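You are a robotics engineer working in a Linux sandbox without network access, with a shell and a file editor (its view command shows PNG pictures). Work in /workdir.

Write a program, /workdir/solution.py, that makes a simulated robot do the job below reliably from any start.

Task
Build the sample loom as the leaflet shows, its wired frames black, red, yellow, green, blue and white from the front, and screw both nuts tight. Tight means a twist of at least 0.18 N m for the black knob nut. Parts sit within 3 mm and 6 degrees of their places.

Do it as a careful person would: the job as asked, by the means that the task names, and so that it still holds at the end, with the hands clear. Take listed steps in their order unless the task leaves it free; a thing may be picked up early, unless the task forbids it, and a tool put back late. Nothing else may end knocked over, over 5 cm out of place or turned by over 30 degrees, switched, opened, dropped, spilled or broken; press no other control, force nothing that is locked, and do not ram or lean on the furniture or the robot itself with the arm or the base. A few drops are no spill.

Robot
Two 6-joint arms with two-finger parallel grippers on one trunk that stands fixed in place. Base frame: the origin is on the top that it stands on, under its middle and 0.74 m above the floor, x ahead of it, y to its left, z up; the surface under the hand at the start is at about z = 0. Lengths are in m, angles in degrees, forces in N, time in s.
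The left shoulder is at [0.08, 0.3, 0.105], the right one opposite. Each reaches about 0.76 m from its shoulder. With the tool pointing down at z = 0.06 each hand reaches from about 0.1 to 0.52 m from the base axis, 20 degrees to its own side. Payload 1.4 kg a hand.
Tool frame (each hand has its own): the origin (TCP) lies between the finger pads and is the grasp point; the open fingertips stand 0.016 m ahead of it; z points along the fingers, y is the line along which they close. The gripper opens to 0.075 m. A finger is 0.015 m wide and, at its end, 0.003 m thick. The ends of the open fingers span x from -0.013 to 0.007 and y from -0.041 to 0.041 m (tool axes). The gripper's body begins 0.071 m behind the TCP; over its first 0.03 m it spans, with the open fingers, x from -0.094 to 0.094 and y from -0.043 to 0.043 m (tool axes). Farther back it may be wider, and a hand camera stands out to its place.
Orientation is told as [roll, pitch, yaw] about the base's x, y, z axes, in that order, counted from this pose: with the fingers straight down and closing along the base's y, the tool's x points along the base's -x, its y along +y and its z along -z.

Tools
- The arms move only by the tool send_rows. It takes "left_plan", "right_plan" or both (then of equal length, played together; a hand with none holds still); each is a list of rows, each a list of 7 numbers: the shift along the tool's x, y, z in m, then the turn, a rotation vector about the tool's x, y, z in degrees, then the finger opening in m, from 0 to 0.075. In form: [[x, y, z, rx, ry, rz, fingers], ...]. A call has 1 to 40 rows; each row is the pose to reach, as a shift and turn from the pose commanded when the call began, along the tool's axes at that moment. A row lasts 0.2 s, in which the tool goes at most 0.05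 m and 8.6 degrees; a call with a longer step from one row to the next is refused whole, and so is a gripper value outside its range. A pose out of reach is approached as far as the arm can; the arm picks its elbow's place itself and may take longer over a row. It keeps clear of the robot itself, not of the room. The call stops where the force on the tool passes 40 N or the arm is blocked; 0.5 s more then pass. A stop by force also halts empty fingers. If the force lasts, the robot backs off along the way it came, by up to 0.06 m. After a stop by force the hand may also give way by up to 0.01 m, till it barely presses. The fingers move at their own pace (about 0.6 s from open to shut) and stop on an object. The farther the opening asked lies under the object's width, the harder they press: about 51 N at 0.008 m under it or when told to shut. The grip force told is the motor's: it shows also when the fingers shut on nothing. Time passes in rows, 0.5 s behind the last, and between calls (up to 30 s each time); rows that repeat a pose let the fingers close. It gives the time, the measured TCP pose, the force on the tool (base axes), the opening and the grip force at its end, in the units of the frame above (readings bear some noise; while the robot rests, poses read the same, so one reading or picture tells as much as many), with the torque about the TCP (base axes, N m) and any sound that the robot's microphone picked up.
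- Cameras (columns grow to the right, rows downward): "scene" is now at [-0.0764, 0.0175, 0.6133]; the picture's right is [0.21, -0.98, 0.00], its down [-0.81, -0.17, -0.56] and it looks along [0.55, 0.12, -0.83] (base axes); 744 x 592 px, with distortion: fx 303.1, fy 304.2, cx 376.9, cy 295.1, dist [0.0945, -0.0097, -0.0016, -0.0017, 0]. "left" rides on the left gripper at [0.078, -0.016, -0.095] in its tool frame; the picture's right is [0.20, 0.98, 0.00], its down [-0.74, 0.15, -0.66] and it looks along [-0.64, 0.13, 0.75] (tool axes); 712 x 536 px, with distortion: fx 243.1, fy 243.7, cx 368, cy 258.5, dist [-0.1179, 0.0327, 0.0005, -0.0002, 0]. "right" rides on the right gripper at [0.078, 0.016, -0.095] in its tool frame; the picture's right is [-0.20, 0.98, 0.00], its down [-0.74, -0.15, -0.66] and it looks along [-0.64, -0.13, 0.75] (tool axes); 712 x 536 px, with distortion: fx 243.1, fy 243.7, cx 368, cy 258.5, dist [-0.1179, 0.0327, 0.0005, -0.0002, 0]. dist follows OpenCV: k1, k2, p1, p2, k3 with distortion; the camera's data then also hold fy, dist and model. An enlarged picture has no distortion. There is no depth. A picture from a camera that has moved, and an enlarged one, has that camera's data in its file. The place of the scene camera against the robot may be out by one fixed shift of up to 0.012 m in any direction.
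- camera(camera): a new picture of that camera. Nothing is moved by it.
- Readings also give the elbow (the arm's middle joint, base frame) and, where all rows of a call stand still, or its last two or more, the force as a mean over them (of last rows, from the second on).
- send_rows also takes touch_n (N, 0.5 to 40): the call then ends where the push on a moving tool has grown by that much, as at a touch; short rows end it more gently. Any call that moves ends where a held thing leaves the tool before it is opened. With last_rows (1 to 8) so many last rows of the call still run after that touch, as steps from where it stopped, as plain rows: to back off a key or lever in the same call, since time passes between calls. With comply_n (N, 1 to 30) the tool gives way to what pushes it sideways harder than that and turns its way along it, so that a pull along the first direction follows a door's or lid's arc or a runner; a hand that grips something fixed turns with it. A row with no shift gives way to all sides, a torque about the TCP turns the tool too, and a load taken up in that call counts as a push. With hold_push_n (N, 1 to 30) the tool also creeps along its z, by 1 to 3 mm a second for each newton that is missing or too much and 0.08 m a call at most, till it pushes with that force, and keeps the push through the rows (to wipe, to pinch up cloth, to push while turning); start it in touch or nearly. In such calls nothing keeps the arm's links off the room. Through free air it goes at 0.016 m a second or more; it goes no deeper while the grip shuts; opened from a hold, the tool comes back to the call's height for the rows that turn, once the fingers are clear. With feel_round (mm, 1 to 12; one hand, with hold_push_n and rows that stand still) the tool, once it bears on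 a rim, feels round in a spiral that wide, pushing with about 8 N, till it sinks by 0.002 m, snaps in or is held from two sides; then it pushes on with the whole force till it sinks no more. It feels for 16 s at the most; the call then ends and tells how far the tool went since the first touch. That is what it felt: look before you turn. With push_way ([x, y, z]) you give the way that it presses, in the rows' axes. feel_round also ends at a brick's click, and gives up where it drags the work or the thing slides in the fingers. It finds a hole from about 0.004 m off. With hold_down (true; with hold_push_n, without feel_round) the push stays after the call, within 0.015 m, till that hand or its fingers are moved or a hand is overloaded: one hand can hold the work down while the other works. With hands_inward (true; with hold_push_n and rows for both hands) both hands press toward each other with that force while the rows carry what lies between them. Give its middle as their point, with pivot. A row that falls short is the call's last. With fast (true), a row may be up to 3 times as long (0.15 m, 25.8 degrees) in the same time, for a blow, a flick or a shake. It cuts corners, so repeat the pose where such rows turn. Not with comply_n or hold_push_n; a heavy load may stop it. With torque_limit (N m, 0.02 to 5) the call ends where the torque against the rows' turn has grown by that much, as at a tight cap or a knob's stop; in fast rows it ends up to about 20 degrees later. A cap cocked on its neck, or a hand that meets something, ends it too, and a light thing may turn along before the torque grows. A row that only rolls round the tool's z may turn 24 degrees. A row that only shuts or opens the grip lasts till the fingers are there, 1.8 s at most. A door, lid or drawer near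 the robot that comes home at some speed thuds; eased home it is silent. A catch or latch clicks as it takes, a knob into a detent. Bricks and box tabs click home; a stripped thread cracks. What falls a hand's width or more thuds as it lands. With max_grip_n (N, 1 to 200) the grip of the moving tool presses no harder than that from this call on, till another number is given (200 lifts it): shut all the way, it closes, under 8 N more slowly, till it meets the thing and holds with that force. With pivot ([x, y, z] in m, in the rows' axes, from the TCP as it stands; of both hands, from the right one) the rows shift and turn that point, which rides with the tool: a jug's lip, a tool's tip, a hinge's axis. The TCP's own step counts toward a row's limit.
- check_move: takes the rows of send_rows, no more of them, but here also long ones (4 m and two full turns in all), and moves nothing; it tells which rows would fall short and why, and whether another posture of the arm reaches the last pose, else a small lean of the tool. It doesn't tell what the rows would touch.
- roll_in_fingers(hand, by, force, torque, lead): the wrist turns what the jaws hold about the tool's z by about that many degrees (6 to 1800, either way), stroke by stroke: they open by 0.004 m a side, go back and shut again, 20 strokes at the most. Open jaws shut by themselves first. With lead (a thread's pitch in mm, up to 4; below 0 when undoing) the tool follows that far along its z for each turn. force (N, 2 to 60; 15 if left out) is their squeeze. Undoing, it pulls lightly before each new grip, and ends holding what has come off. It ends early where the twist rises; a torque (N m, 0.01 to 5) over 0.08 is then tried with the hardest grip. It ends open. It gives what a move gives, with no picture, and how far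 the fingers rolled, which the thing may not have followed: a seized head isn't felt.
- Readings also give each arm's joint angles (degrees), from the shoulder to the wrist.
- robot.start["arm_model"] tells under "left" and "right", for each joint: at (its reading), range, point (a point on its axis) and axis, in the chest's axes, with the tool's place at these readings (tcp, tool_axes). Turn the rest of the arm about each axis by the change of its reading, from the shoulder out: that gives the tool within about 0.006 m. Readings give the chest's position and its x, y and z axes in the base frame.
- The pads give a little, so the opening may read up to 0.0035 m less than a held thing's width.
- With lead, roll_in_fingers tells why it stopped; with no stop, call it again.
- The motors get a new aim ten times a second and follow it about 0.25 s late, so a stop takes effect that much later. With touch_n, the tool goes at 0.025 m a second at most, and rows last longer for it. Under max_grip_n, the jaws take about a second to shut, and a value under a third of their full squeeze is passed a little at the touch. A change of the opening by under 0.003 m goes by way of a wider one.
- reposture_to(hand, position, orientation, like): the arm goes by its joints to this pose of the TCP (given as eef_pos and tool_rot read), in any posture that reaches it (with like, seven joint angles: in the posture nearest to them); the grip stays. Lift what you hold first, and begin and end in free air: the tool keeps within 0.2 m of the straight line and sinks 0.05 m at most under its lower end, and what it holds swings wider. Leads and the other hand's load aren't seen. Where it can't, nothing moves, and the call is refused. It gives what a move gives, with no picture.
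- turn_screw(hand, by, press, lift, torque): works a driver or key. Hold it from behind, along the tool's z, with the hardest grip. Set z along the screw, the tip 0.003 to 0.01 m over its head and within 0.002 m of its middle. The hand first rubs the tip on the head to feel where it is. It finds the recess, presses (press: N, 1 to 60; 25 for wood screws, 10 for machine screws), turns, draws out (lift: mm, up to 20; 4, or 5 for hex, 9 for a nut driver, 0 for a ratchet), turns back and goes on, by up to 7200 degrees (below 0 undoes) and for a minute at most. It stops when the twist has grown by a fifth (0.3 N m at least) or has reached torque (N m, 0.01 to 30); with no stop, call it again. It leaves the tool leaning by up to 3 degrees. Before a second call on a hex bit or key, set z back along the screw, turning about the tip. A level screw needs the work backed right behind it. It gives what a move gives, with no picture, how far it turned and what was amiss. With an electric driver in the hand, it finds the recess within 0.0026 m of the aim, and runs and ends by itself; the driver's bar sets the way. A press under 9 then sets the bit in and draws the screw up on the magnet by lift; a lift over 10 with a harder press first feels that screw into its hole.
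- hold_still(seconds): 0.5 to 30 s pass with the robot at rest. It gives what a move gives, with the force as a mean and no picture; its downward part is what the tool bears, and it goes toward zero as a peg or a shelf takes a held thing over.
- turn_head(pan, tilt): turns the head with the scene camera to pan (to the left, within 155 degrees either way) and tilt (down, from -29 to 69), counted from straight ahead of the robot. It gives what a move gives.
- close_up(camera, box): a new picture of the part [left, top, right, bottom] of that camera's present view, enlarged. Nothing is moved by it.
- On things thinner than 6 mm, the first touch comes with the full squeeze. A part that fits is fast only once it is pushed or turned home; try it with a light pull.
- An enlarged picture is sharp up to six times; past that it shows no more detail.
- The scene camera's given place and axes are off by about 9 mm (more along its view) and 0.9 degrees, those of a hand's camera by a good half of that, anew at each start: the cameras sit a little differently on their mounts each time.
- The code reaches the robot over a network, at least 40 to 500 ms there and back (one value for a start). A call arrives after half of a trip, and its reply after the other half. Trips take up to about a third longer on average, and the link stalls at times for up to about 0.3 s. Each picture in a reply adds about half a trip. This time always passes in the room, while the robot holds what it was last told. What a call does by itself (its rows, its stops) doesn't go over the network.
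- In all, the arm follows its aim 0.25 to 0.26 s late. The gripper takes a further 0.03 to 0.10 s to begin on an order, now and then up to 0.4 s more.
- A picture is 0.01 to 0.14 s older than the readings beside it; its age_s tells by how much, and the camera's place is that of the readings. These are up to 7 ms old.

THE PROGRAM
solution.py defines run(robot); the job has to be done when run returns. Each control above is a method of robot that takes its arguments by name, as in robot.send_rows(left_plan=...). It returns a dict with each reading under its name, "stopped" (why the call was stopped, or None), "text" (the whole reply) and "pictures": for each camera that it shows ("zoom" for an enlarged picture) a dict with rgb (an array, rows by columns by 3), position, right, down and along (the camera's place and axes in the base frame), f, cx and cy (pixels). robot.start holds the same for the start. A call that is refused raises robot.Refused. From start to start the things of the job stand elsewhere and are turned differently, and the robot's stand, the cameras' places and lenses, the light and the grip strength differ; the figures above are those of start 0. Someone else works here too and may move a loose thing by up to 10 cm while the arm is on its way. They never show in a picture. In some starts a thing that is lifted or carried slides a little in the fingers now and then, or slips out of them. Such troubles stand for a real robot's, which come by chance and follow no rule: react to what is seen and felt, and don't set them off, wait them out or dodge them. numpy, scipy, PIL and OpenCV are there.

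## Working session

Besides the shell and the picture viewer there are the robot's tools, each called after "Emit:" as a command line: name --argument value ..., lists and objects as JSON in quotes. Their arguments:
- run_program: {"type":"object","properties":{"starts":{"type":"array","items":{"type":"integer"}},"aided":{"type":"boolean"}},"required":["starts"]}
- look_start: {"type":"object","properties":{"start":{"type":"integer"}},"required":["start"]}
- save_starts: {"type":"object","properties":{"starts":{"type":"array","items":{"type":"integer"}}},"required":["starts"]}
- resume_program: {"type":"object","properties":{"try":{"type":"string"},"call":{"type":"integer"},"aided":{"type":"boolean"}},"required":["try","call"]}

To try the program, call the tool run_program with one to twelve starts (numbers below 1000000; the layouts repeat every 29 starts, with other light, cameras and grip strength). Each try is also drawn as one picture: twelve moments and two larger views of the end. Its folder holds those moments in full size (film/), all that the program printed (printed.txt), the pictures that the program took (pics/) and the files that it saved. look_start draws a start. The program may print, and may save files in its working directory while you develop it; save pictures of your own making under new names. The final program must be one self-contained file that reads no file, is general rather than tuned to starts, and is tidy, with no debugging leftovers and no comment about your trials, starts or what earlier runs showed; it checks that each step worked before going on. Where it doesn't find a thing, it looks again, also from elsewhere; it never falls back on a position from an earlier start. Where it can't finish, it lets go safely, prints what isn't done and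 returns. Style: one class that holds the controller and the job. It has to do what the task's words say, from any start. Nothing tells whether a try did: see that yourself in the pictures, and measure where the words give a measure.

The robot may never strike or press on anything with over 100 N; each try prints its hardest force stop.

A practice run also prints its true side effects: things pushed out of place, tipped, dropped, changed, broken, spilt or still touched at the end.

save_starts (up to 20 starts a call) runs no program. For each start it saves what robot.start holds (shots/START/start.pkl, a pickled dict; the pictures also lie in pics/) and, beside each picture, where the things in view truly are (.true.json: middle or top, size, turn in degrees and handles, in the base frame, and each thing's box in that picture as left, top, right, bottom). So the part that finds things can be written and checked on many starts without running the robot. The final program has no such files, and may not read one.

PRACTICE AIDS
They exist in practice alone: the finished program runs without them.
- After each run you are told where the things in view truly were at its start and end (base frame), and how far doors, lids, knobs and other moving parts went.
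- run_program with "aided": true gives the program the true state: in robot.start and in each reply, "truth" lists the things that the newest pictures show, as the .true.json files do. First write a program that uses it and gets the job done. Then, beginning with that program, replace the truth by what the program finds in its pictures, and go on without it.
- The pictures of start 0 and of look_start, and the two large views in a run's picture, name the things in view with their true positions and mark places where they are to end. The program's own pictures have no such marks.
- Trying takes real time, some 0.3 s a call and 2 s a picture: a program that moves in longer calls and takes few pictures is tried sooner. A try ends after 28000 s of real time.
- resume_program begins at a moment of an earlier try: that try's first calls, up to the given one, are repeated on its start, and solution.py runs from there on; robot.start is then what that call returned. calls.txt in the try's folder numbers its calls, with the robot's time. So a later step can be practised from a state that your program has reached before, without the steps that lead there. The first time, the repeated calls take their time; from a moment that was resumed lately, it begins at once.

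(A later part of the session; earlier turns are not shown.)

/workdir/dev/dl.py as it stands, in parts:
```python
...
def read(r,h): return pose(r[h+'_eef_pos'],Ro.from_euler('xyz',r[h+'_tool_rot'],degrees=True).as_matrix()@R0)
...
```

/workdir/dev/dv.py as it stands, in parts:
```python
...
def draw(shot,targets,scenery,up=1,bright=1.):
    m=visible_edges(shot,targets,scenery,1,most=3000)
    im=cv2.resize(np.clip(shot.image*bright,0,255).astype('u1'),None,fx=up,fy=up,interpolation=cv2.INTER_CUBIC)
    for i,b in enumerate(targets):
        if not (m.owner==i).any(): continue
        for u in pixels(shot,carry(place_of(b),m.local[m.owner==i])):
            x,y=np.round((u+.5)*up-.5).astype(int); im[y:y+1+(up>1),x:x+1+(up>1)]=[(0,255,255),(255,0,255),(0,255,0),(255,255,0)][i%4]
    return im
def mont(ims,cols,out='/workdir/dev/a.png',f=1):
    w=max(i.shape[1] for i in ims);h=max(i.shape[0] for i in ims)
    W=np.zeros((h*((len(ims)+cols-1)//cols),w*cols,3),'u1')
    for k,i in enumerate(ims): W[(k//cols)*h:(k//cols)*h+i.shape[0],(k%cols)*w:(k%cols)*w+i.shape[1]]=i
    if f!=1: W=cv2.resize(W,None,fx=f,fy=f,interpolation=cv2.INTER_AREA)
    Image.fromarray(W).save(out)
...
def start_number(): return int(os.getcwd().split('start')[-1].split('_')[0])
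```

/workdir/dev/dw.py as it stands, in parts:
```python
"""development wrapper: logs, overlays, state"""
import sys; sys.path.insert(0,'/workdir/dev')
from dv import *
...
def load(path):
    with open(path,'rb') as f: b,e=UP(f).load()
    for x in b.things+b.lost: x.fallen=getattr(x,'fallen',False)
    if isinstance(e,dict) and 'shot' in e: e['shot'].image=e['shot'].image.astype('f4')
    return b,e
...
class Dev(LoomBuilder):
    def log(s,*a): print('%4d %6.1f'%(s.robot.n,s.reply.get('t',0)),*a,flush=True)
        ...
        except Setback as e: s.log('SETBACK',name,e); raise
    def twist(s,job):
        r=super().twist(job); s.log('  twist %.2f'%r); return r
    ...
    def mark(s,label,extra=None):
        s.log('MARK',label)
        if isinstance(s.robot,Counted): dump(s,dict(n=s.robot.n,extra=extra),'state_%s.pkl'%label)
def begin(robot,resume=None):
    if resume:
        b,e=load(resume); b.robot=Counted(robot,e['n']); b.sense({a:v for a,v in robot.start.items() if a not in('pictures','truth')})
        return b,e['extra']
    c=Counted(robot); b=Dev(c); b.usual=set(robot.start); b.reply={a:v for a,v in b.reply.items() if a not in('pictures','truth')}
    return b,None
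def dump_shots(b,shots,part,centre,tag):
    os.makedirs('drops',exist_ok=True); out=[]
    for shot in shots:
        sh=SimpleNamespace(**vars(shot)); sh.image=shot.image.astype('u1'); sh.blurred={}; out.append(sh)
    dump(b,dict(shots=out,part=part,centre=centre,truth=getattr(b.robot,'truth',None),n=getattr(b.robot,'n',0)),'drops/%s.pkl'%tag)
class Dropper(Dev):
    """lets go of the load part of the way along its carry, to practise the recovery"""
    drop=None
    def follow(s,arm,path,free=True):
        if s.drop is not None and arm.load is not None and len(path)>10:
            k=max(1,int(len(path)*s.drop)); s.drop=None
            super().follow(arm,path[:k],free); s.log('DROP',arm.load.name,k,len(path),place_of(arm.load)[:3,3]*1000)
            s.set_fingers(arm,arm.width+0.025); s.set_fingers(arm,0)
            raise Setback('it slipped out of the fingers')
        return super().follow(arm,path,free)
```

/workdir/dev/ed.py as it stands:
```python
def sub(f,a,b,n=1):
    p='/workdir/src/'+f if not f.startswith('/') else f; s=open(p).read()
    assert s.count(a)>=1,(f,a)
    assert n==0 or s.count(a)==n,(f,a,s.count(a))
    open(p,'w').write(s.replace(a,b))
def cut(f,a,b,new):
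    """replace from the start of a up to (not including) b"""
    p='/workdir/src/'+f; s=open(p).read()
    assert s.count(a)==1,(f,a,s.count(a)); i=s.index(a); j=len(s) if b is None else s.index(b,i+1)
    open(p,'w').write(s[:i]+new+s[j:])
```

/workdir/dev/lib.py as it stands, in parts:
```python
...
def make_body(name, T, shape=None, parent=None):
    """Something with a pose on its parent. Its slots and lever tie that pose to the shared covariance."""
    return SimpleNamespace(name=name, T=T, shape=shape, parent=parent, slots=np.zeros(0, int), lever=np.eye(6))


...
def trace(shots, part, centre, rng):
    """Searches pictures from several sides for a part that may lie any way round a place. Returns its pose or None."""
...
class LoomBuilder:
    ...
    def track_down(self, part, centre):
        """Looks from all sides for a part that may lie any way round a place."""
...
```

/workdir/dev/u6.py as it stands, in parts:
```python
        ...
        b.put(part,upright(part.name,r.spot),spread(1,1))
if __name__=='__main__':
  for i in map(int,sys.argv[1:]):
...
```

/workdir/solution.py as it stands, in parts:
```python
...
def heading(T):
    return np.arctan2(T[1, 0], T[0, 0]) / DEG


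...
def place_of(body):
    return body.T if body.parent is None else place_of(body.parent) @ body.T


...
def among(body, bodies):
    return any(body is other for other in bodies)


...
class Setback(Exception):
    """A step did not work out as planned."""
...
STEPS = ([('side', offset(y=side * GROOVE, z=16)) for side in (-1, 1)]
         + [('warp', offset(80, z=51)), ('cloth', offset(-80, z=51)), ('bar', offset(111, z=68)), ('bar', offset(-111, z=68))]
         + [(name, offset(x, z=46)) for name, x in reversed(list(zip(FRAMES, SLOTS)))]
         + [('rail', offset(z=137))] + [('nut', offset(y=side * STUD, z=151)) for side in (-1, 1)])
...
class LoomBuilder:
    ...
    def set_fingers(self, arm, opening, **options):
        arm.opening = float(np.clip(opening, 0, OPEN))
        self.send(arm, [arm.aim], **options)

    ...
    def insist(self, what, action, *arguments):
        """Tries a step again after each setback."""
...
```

```bash
cd /workdir; cat > /tmp/e.py <<'E'
import sys; sys.path.insert(0,'/workdir/dev')
from ed import *
f='/workdir/dev/dw.py'
sub(f,"    def twist(s,job):",'''    def track_down(s,part,centre):
        s.log('TRACK',part.name,centre*1000); real,realfit=lib.trace,lib.fit_to_all; res=[]
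        def spy(shots,part,centre,rng):
            if isinstance(s.robot,Counted): dump_shots(s,shots,part,centre,'%04d_%s'%(s.robot.n,part.name))
            return real(shots,part,centre,rng)
        def spy2(*a): r=realfit(*a); res.append(r[0]); return r
        lib.trace,lib.fit_to_all=spy,spy2; t0=time.process_time()
        try: super().track_down(part,centre)
        finally: lib.trace,lib.fit_to_all=real,realfit
        s.log('TRACED',part.name,among(part,s.things),part.T[:3,3]*1000,'up',part.T[2,:3],np.sort(res)[::-1][:4],'cpu %.0f'%(time.process_time()-t0))
    def set_down(s,job):
        super().set_down(job); s.log('SETDOWN',job.part.name,job.part.T[:3,3]*1000,'up',job.part.T[2,:3],'yaw %.0f'%heading(job.part.T))
    def twist(s,job):''')
s=open(f).read(); s=s[:s.index('class Dropper')]+'''class Dropper(Dev):
    """lets go of the load part of the way along its carry, to practise the recovery"""
    drop=None
    def follow(s,arm,path,free=True):
        if s.drop is not None and arm.load is not None and (len(path)>10 or s.drop<0):
            k=max(1,int(len(path)*abs(s.drop))); s.drop=None
            super().follow(arm,path[:k],free); s.log('DROP',arm.load.name,k,len(path),place_of(arm.load)[:3,3]*1000)
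            s.set_fingers(arm,arm.width+0.025); s.set_fingers(arm,0)
            raise Setback('it slipped out of the fingers')
        return super().follow(arm,path,free)
'''
open(f,'w').write(s)
E
python3 /tmp/e.py; cat > dev/gd.py <<'E'
"""stub with practice drops: gd.py STATE|- UNTIL CHANCE"""
import sys
res=sys.argv[1] if sys.argv[1]!='-' else None
until=int(sys.argv[2]); chance=sys.argv[3]
open('/workdir/solution.py','w').write(f"""import sys; sys.path.insert(0,'/workdir/dev')
from dw import *
def run(robot):
    b,k=begin(robot,{('/workdir/runs/'+res) if res else None!r}); b.__class__=Dropper; b.drop=None; k0=k
    try:
        if k is None: b.insist('rise',b.first_move); b.insist('survey',b.survey); k=0
        for i in range(k,{until}):
            rng=np.random.default_rng([start_number(),i]); u=rng.random()
            if rng.random()<({chance}) and i!=k0: b.drop=-rng.uniform(0.7,1) if u<0.12 else 1.0 if u>0.82 else rng.uniform(0.1,1)
            b.insist(STEPS[i][0],b.fit_part,*STEPS[i])
        b.mark('end',{until})
        if {until}==15: b.insist('leave',b.leave)
    except Exception as e:
        b.mark('fail',k); print(traceback.format_exc()[-700:])
    print('\\n'*40+' '*3000)
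""")
if res:
    sys.path.insert(0,'/workdir/dev'); from dw import *
    print('call',load('/workdir/runs/'+res)[1]['n'])
E
cat > dev/ev.sh <<'E'
#!/bin/bash
# events of a run
for d in /workdir/runs/$1_start${2:-*}; do echo "== $(basename $d)"; grep -E 'SETBACK|STOP|Error|Setback:|Missing|DROP|TRACED|RESCUE|SETDOWN|MARK (end|fail)' $d/printed.txt | grep -v -E '^[a-z]*: |SETBACK.*slipped' | sed -E 's/F \[.*\] w/w/; s/^ *([0-9]+) +[0-9.]+/\1/; s/([0-9])\.[0-9]{2}( |\])/&/g; s/([0-9]{2})\.[0-9]*/\1/g; s/ +/ /g; s/ grip .* w / w /' | cut -c1-${3:-130} | tail -${4:-60}; done
E
chmod +x dev/ev.sh; rm -rf runs/00*/dbg runs/01*/dbg runs/02[0-3]*/dbg; python3 dev/gd.py - 15 0.6; df -h . | tail -1
```

```text
/dev/vda        252G   14G   69G  17% /
```

Emit:
run_program --starts '[18,20,21,23]'

```text
start 18: the program ran to its end; ended at 3140 s after 1546 calls; force stops 0; side effects: loom nut0 is still touched; picture: runs/028_start18/film.png
truly, at the start (base frame, m): loom base middle [0.384, 0.048, 0.078], turned -87.0 degrees; loom side frame middle [0.376, 0.453, 0.058], turned -90.0 degrees; loom side frame middle [0.401, 0.322, 0.058], turned -92.0 degrees; red heddle shaft middle [0.457, -0.192, 0.047], turned -90.0 degrees; yellow heddle shaft middle [0.352, -0.192, 0.047], turned -90.0 degrees; green heddle shaft middle [0.492, -0.192, 0.047], turned -90.0 degrees; blue heddle shaft middle [0.422, -0.192, 0.047], turned -90.0 degrees; black reed middle [0.527, -0.192, 0.047], turned -90.0 degrees; white raddle middle [0.387, -0.192, 0.047], turned -90.0 degrees; purple warp beam middle [0.26, -0.209, 0.016], turned -94.0 degrees; bare cloth beam middle [0.155, -0.021, 0.016], turned -91.0 degrees; cross bar middle [0.306, 0.284, 0.008], turned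 -2.0 degrees; cross bar middle [0.15, 0.211, 0.008], turned 94.0 degrees; top rail middle [0.343, 0.21, 0.006], turned 0.0 degrees; black knob nut middle [0.445, 0.27, 0.008], turned -85.0 degrees; black knob nut middle [0.503, 0.271, 0.008], turned -90.0 degrees
truly, at the end (base frame, m): loom base middle [0.384, 0.048, 0.078], turned -87.0 degrees; loom side frame middle [0.38, 0.119, 0.074], turned -87.0 degrees; loom side frame middle [0.388, -0.023, 0.074], turned -87.0 degrees; red heddle shaft middle [0.36, 0.046, 0.087], turned -87.0 degrees; yellow heddle shaft middle [0.376, 0.047, 0.087], turned -87.0 degrees; green heddle shaft middle [0.392, 0.048, 0.087], turned -87.0 degrees; blue heddle shaft middle [0.408, 0.048, 0.087], turned -87.0 degrees; black reed middle [0.342, 0.046, 0.087], turned -87.0 degrees; white raddle middle [0.426, 0.051, 0.087], turned 93.0 degrees; bare cloth beam middle [0.304, 0.044, 0.051], turned -87.0 degrees; cross bar middle [0.495, 0.054, 0.068], turned -87.0 degrees; cross bar middle [0.274, 0.042, 0.068], turned 93.0 degrees; top rail middle [0.384, 0.048, 0.137], turned -87.0 degrees; black knob nut middle [0.386, -0.063, 0.165], turned 141.0 degrees; black knob nut middle [0.441, 0.1, 0.069], turned -56.0 degrees; leaflet middle [0.64, 0.149, 0.133], turned -90.0 degrees

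start 20: the program ran to its end; ended at 549 s after 213 calls; force stops 0; side effects: loom side0 is still touched; picture: runs/028_start20/film.png
truly, at the start (base frame, m): loom base middle [0.365, 0.044, 0.078], turned -91.0 degrees; loom side frame middle [0.355, 0.424, 0.064], turned -90.0 degrees; loom side frame middle [0.355, 0.372, 0.064], turned -90.0 degrees; red heddle shaft middle [0.457, -0.192, 0.047], turned -90.0 degrees; yellow heddle shaft middle [0.352, -0.192, 0.047], turned -90.0 degrees; green heddle shaft middle [0.492, -0.192, 0.047], turned -90.0 degrees; blue heddle shaft middle [0.422, -0.192, 0.047], turned -90.0 degrees; black reed middle [0.527, -0.192, 0.047], turned -90.0 degrees; white raddle middle [0.387, -0.192, 0.047], turned -90.0 degrees; purple warp beam middle [0.293, -0.2, 0.016], turned -96.0 degrees; bare cloth beam middle [0.099, -0.124, 0.016], turned -2.0 degrees; cross bar middle [0.125, 0.07, 0.008], turned 60.0 degrees; cross bar middle [0.326, 0.328, 0.008], turned 3.0 degrees; top rail middle [0.249, 0.201, 0.006], turned -2.0 degrees; black knob nut middle [0.304, 0.276, 0.008], turned 123.0 degrees; black knob nut middle [0.442, 0.267, 0.008], turned -107.0 degrees
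truly, at the end (base frame, m): loom base middle [0.365, 0.044, 0.078], turned -91.0 degrees; loom side frame middle [0.368, 0.321, 0.041], turned 92.0 degrees; loom side frame middle [0.364, -0.027, 0.074], turned 89.0 degrees; red heddle shaft middle [0.457, -0.192, 0.047], turned -90.0 degrees; yellow heddle shaft middle [0.352, -0.192, 0.047], turned -90.0 degrees; green heddle shaft middle [0.492, -0.192, 0.047], turned -90.0 degrees; blue heddle shaft middle [0.422, -0.192, 0.047], turned -90.0 degrees; black reed middle [0.527, -0.192, 0.047], turned -90.0 degrees; white raddle middle [0.387, -0.192, 0.047], turned -90.0 degrees; purple warp beam middle [0.293, -0.2, 0.016], turned -96.0 degrees; bare cloth beam middle [0.099, -0.124, 0.016], turned -2.0 degrees; cross bar middle [0.125, 0.07, 0.008], turned 60.0 degrees; cross bar middle [0.326, 0.328, 0.008], turned 3.0 degrees; top rail middle [0.248, 0.199, 0.006], turned -3.0 degrees; black knob nut middle [0.305, 0.231, 0.008], turned 79.0 degrees; black knob nut middle [0.443, 0.258, 0.008], turned -101.0 degrees

start 21: the program ran to its end; ended at 980 s after 333 calls; force stops 0; side effects: loom side0 on the floor; picture: runs/028_start21/film.png
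truly, at the start (base frame, m): loom base middle [0.374, 0.071, 0.078], turned -90.0 degrees; loom side frame middle [0.363, 0.503, 0.058], turned -92.0 degrees; loom side frame middle [0.355, 0.422, 0.064], turned -90.0 degrees; red heddle shaft middle [0.457, -0.142, 0.047], turned -90.0 degrees; yellow heddle shaft middle [0.352, -0.142, 0.047], turned -90.0 degrees; green heddle shaft middle [0.492, -0.142, 0.047], turned -90.0 degrees; blue heddle shaft middle [0.422, -0.142, 0.047], turned -90.0 degrees; black reed middle [0.527, -0.142, 0.047], turned -90.0 degrees; white raddle middle [0.387, -0.142, 0.047], turned -90.0 degrees; purple warp beam middle [0.248, -0.152, 0.016], turned -93.0 degrees; bare cloth beam middle [0.137, -0.016, 0.016], turned 60.0 degrees; cross bar middle [0.29, 0.312, 0.008], turned -9.0 degrees; cross bar middle [0.298, 0.376, 0.008], turned -7.0 degrees; top rail middle [0.284, 0.25, 0.006], turned 3.0 degrees; black knob nut middle [0.453, 0.274, 0.008], turned -112.0 degrees; black knob nut middle [0.461, 0.326, 0.008], turned -93.0 degrees
truly, at the end (base frame, m): loom base middle [0.374, 0.071, 0.078], turned -90.0 degrees; loom side frame middle [0.565, 0.707, -0.734], turned -153.0 degrees; loom side frame middle [0.374, 0.0, 0.074], turned -90.0 degrees; red heddle shaft middle [0.457, -0.142, 0.047], turned -90.0 degrees; yellow heddle shaft middle [0.352, -0.142, 0.047], turned -90.0 degrees; green heddle shaft middle [0.492, -0.142, 0.047], turned -90.0 degrees; blue heddle shaft middle [0.422, -0.142, 0.047], turned -90.0 degrees; black reed middle [0.527, -0.142, 0.047], turned -90.0 degrees; white raddle middle [0.387, -0.142, 0.047], turned -90.0 degrees; purple warp beam middle [0.248, -0.152, 0.016], turned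 -93.0 degrees; bare cloth beam middle [0.137, -0.016, 0.016], turned 60.0 degrees; cross bar middle [0.29, 0.312, 0.008], turned -9.0 degrees; cross bar middle [0.298, 0.376, 0.008], turned -7.0 degrees; top rail middle [0.284, 0.25, 0.006], turned 3.0 degrees; black knob nut middle [0.453, 0.274, 0.008], turned -112.0 degrees; black knob nut middle [0.461, 0.326, 0.008], turned -93.0 degrees

start 23: the program ran to its end; ended at 563 s after 299 calls; force stops 0; side effects: none; picture: runs/028_start23/film.png
truly, at the start (base frame, m): loom base middle [0.387, -0.006, 0.078], turned -86.0 degrees; loom side frame middle [0.355, 0.374, 0.064], turned -90.0 degrees; loom side frame middle [0.347, 0.293, 0.058], turned -90.0 degrees; red heddle shaft middle [0.458, -0.242, 0.047], turned -90.0 degrees; yellow heddle shaft middle [0.353, -0.242, 0.047], turned -90.0 degrees; green heddle shaft middle [0.493, -0.242, 0.047], turned -90.0 degrees; blue heddle shaft middle [0.423, -0.242, 0.047], turned -90.0 degrees; black reed middle [0.528, -0.242, 0.047], turned -90.0 degrees; white raddle middle [0.388, -0.242, 0.047], turned -90.0 degrees; purple warp beam middle [0.273, -0.23, 0.016], turned -86.0 degrees; bare cloth beam middle [0.144, -0.157, 0.016], turned 0.0 degrees; cross bar middle [0.143, 0.079, 0.008], turned -78.0 degrees; cross bar middle [0.292, 0.237, 0.008], turned -169.0 degrees; top rail middle [0.343, 0.163, 0.006], turned 5.0 degrees; black knob nut middle [0.419, 0.228, 0.008], turned 91.0 degrees; black knob nut middle [0.496, 0.227, 0.008], turned 79.0 degrees
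truly, at the end (base frame, m): loom base middle [0.387, -0.006, 0.078], turned -86.0 degrees; loom side frame middle [0.382, 0.064, 0.074], turned -86.0 degrees; loom side frame middle [0.392, -0.078, 0.074], turned -86.0 degrees; red heddle shaft middle [0.458, -0.242, 0.047], turned -90.0 degrees; yellow heddle shaft middle [0.353, -0.242, 0.047], turned -90.0 degrees; green heddle shaft middle [0.493, -0.242, 0.047], turned -90.0 degrees; blue heddle shaft middle [0.423, -0.242, 0.047], turned -90.0 degrees; black reed middle [0.528, -0.242, 0.047], turned -90.0 degrees; white raddle middle [0.388, -0.242, 0.047], turned -90.0 degrees; purple warp beam middle [0.467, -0.002, 0.051], turned -86.0 degrees; bare cloth beam middle [0.307, -0.013, 0.051], turned 94.0 degrees; cross bar middle [0.143, 0.079, 0.008], turned -78.0 degrees; cross bar middle [0.508, 0.009, 0.045], turned 129.0 degrees; top rail middle [0.343, 0.163, 0.006], turned 5.0 degrees; black knob nut middle [0.419, 0.228, 0.008], turned 91.0 degrees; black knob nut middle [0.496, 0.227, 0.008], turned 79.0 degrees
```

```bash
cd /workdir; dev/ev.sh 028 18 140 70; dev/ev.sh 028 20 140 16;  dev/ev.sh 028 21 140 14; dev/ev.sh 028 23 140 24
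```

```text
== 028_start18
104 DROP warp 14 21 [373 -78 271]
132 TRACED warp False [375 -78 269] up [ 0.18 -0.22 0.96] [0.3 0.27 0.27 0.25] cpu 15
168 TRACED warp True [351 -93 82] up [-0.27 0.03 0.96] [0.64 0.64 0.64 0.64] cpu 16
219 DROP cloth 12 14 [300 29 115]
244 TRACED cloth True [314 31 73] up [-0.16 -0.27 0.95] [0.47 0.47 0.35 0.32] cpu 13
290 DROP bar 23 34 [463 155 147]
313 TRACED bar True [490 207 17 ] up [-0. 0.04 1. ] [0.75 0.75 0.75 0.75] cpu 15
432 DROP white 30 30 [428 48 144]
457 TRACED white True [443 50 100] up [-0.95 -0.02 -0.31] [0.64 0.37 0.35 0.31] cpu 18
457 PICK white left cost 9.2 RESCUE w 22 lift [ 0. 0. 30]
476 SETDOWN white [174 69 5. ] up [-1. 0. 0.] yaw -146
476 PICK white left cost 4.7 RESCUE w 62 lift [ 0. 0. 30]
484 . send_rows left 6 w 0.0 42 STOP stopped in row 6 (left hand): the held thing left the tool; the commanded pose is now the measured one 
509 TRACED white True [174 68 6.62] up [ 1. 0. -0.] [0.74 0.66 0.66 0.32] cpu 14
509 PICK white left cost 4.7 RESCUE w 62 lift [ 0. 0. 30]
527 SETDOWN white [222 -1.67 5. ] up [1. 0. 0.] yaw -59
527 PICK white left cost 4.7 RESCUE w 22 lift [ 0. 0. 30]
545 SETDOWN white [217 14 5. ] up [1. 0. 0.] yaw -49
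545 PICK white left cost 4.7 RESCUE w 22 lift [ 0. 0. 30]
563 SETDOWN white [206 112 5. ] up [1. 0. 0.] yaw -57
567 SETBACK white the arm was stopped on its way
567 PICK white right cost 2.2 RESCUE w 22 lift [ 0. 0. 30]
582 . send_rows right 36 w 0.0 41 STOP stopped in row 13 (right hand): the held thing left the tool; the commanded pose is now the measured 
607 TRACED white True [105 83 7.18] up [ 1. -0. -0.01] [0.75 0.68 0.68 0.29] cpu 17
671 DROP blue 3 30 [ 426 -192 60]
694 TRACED blue True [ 426 -192 5.47] up [-0.01 0. 1. ] [0.72 0.72 0.72 0.72] cpu 19
779 DROP green 22 23 [405 46 156]
804 TRACED green True [399 46 135] up [-1. 0.01 0.01] [0.74 0.67 0.67 0.25] cpu 17
974 DROP black 18 27 [469 95 272]
998 TRACED black True [466 103 67] up [0.59 0.01 0.81] [0.62 0.58 0.58 0.58] cpu 18
1058 DROP rail 5 39 [361 235 113]
1082 TRACED rail True [377 196 4.96] up [ 0. -0.01 1. ] [0.74 0.74 0.74 0.74] cpu 13
1152 DROP nut 23 33 [453 117 228 ]
1175 TRACED nut True [447 295 7.75] up [-0. 0.05 1. ] [0.57 0.57 0.57 0.56] cpu 48
1219 SETBACK nut it does not go down
1238 SETBACK nut it does not go down
1259 SETBACK nut it does not go down
1273 SETBACK nut it does not go down
1289 SETBACK nut it does not go down
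1300 SETDOWN nut [387 200 14] up [-0.94 0.34 0. ] yaw -179
1333 SETBACK nut it does not go down
1347 SETBACK nut it does not go down
1365 SETBACK nut it does not go down
1391 SETBACK nut it does not go down
1408 SETBACK nut it does not go down
1419 SETDOWN nut [331 202 14] up [-0.94 0.34 0. ] yaw -173
1419 PICK nut left cost 4.3 RESCUE w 29 lift [ 0. 0. 30]
1438 SETDOWN nut [323 199 14 ] up [-1. 0. 0.] yaw 74
1469 SETBACK nut it does not go down
1497 SETBACK nut it does not go down
1516 SETBACK nut it does not go down
1533 SETBACK nut it does not go down
1546 SETBACK nut it does not go down
1546 MARK fail
lib.Setback: nut
== 028_start20
213 SETBACK in recover no free way for the arm
213 SETBACK in recover no free way for the arm
213 SETBACK in recover no free way for the arm
213 SETBACK in recover no free way for the arm
213 SETBACK in recover no free way for the arm
213 SETBACK in recover no free way for the arm
213 SETBACK in recover no free way for the arm
213 SETBACK in recover no free way for the arm
213 SETBACK in recover no free way for the arm
213 SETBACK in recover no free way for the arm
213 SETBACK in recover no free way for the arm
213 SETBACK in recover no free way for the arm
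213 SETBACK in recover no free way for the arm
213 SETBACK in recover no free way for the arm
213 MARK fail
lib.Setback: side
== 028_start21
75 DROP side 9 34 [409 431 153]
96 TRACED side False [412 431 160] up [0.08 0.13 0.99] [0.24 0.2 0.2 0.19] cpu 25
144 TRACED side False [412 431 160] up [0.08 0.13 0.99] [0.28 0.21 0.2 0.19] cpu 27
165 SETBACK side not found: side
180 TRACED side False [412 431 160] up [0.08 0.13 0.99] [0.21 0.19 0.19 0.18] cpu 28
228 TRACED side False [412 431 160 ] up [0.08 0.13 0.99] [0.18 0.17 0.17 0.17] cpu 32
249 SETBACK side not found: side
264 TRACED side False [412 431 160] up [0.08 0.13 0.99] [0.2 0.19 0.19 0.19] cpu 27
312 TRACED side False [412 431 160] up [0.08 0.13 0.99] [0.19 0.17 0.17 0.15] cpu 27
333 SETBACK side not found: side
333 MARK fail
lib.Setback: side
== 028_start23
79 DROP side 4 35 [375 359 85]
98 TRACED side True [366 358 24] up [-0. 0. 1.] [0.66 0.66 0.66 0.66] cpu 27
200 DROP cloth 4 25 [ 154 -138 68 ]
225 TRACED cloth True [ 161 -118 16] up [-0. 0. 1.] [0.46 0.46 0.46 0.46] cpu 13
274 DROP bar 29 36 [499 49 134]
299 TRACED bar True [559 157 0.37] up [-0.24 0.01 0.97] [0.56 0.45 0.42 0.36] cpu 15
299 SETBACK bar no grip reaches both the part and its place
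299 SETBACK bar no grip reaches both the part and its place
299 SETBACK bar no grip reaches both the part and its place
299 SETBACK bar no grip reaches both the part and its place
299 SETBACK bar no grip reaches both the part and its place
299 SETBACK bar no grip reaches both the part and its place
299 SETBACK bar no grip reaches both the part and its place
299 SETBACK bar no grip reaches both the part and its place
299 SETBACK bar no grip reaches both the part and its place
299 SETBACK bar no grip reaches both the part and its place
299 SETBACK bar no grip reaches both the part and its place
299 SETBACK bar no grip reaches both the part and its place
299 SETBACK bar no grip reaches both the part and its place
299 SETBACK bar no grip reaches both the part and its place
299 SETBACK bar no grip reaches both the part and its place
299 MARK fail
lib.Setback: bar
```

```bash
cd /workdir/dev; ls ../runs/028_start*/drops/ | tr '\n' ' '; cat > u8.py <<'E'
from dw import *
np.set_printoptions(legacy='1.25')
def get(path):
    b,e=load(glob.glob('/workdir/runs/'+path.replace('/','/drops/')+'*')[0])
    for sh in e['shots']: sh.image=sh.image.astype('f4')
    return b,e
if __name__=='__main__':
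  ims=[]
  for p in sys.argv[1:]:
    b,e=get(p); real=lib.fit_to_all; res=[]
    def spy(*a): r=real(*a); res.append(r); return r
    lib.fit_to_all=spy; T=trace(e['shots'],e['part'],e['centre'],b.rng); lib.fit_to_all=real
    res.sort(key=lambda r:-r[0]); print(p,e['centre'],None if T is None else (T[:3,3]*1000,T[2,:3]))
    for s,X in res[:6]: print('   %.2f'%s,X[:3,3]*1000,X[2,:3])
    body=make_body('x',res[0][1] if T is None else T,e['part'].shape)
    for k in range(5):
        sh=e['shots'][min(k,len(e['shots'])-1)]
        ims.append(cv2.resize(draw(sh,[body],sh.scenery+[body],2),(400,300),interpolation=cv2.INTER_AREA))
  mont(ims,5)
E
python3 u8.py 028_start23/0299 028_start18/0132 028_start18/1175; cd ..; dev/ev.sh 028 20 170 40 | uniq | head -20
```

```text
../runs/028_start18/drops/: 0132_warp.pkl 0168_warp.pkl 0244_cloth.pkl 0313_bar.pkl 0457_white.pkl 0509_white.pkl 0607_white.pkl 0694_blue.pkl 0804_green.pkl 0998_black.pkl 1082_rail.pkl 1175_nut.pkl  ../runs/028_start20/drops/: 0050_side.pkl 0144_side.pkl 0162_side.pkl 0198_side.pkl  ../runs/028_start21/drops/: 0096_side.pkl 0144_side.pkl 0180_side.pkl 0228_side.pkl 0264_side.pkl 0312_side.pkl  ../runs/028_start23/drops/: 0098_side.pkl 0225_cloth.pkl 0299_bar.pkl 028_start23/0299 [0.5  0.05 0.04] (array([559.53, 157.27,   0.37]), array([-0.24,  0.01,  0.97]))
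   0.56 [559.53 157.27   0.37] [-0.24  0.01  0.97]
   0.45 [562.01  49.48   3.4 ] [-0.02 -0.11  0.99]
   0.42 [556.56 191.74   1.68] [-0.31 -0.09  0.95]
   0.36 [558.88  46.61   7.43] [-0.02 -0.02  1.  ]
   0.33 [648.58 -82.2    5.2 ] [-0.11  0.01  0.99]
   0.30 [552.23 -27.01  45.3 ] [0.47 0.53 0.7 ]
028_start18/0132 [ 0.38 -0.08  0.04] None
   0.30 [ 352.69 -180.15    4.79] [ 0.12 -0.    0.99]
   0.27 [357.69 -84.39  54.66] [-0.48 -0.58 -0.66]
   0.27 [357.69 -85.1   55.41] [ 0.45 -0.6   0.66]
   0.25 [ 400.18 -108.79   22.28] [ 0.01 -0.17  0.98]
   0.25 [361.19 -83.58  60.4 ] [ 0.19 -0.67  0.72]
   0.25 [361.57 -89.65  59.26] [ 0.55 -0.77  0.33]
028_start18/1175 [0.45 0.12 0.04] (array([447.25, 295.96,   7.75]), array([-0.  ,  0.05,  1.  ]))
   0.57 [447.04 295.79   8.03] [-0.04 -0.01  1.  ]
   0.57 [446.51 295.86   8.55] [ 0.04 -0.    1.  ]
   0.57 [447.25 295.96   7.75] [-0.    0.05  1.  ]
   0.56 [446.84 296.15   8.12] [0.04 0.04 1.  ]
   0.56 [447.02 295.68   8.1 ] [-0.03  0.03  1.  ]
   0.56 [446.78 295.82   8.25] [ 0.03 -0.03  1.  ]
== 028_start20
31 DROP side 5 28 [415 323 94]
50 TRACED side True [426 260 4.16] up [-0. -0.95 0.32] [0.85 0.85 0.85 0.85] cpu 28
50 PICK side left cost 1.6 RESCUE w 39 lift [ 0. 0. 30]
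61 SETBACK side no free way for the arm
61 SETBACK in recover no free way for the arm
77 SETDOWN side [366 36 16] up [0. 0. 1.] yaw 170
124 . send_rows left 35 w 0.0 42 STOP stopped in row 10 (left hand): the held thing left the tool; the commanded pose is now the measured one ('stopped in row 10 (left ha
144 TRACED side False [436 308 170] up [ 0.25 -0.01 0.97] [0.25 0.24 0.23 0.23] cpu 31
162 TRACED side False [436 308 170] up [ 0.25 -0.01 0.97] [0.25 0.23 0.22 0.22] cpu 34
198 TRACED side True [381 369 37] up [-0.01 0.96 -0.27] [0.86 0.26 0.24 0.23] cpu 30
198 PICK side left cost 3.1 RESCUE w 39 lift [ 0. 0. 30]
213 SETBACK side no free way for the arm
213 SETBACK in recover no free way for the arm
213 MARK fail
lib.Setback: side
```

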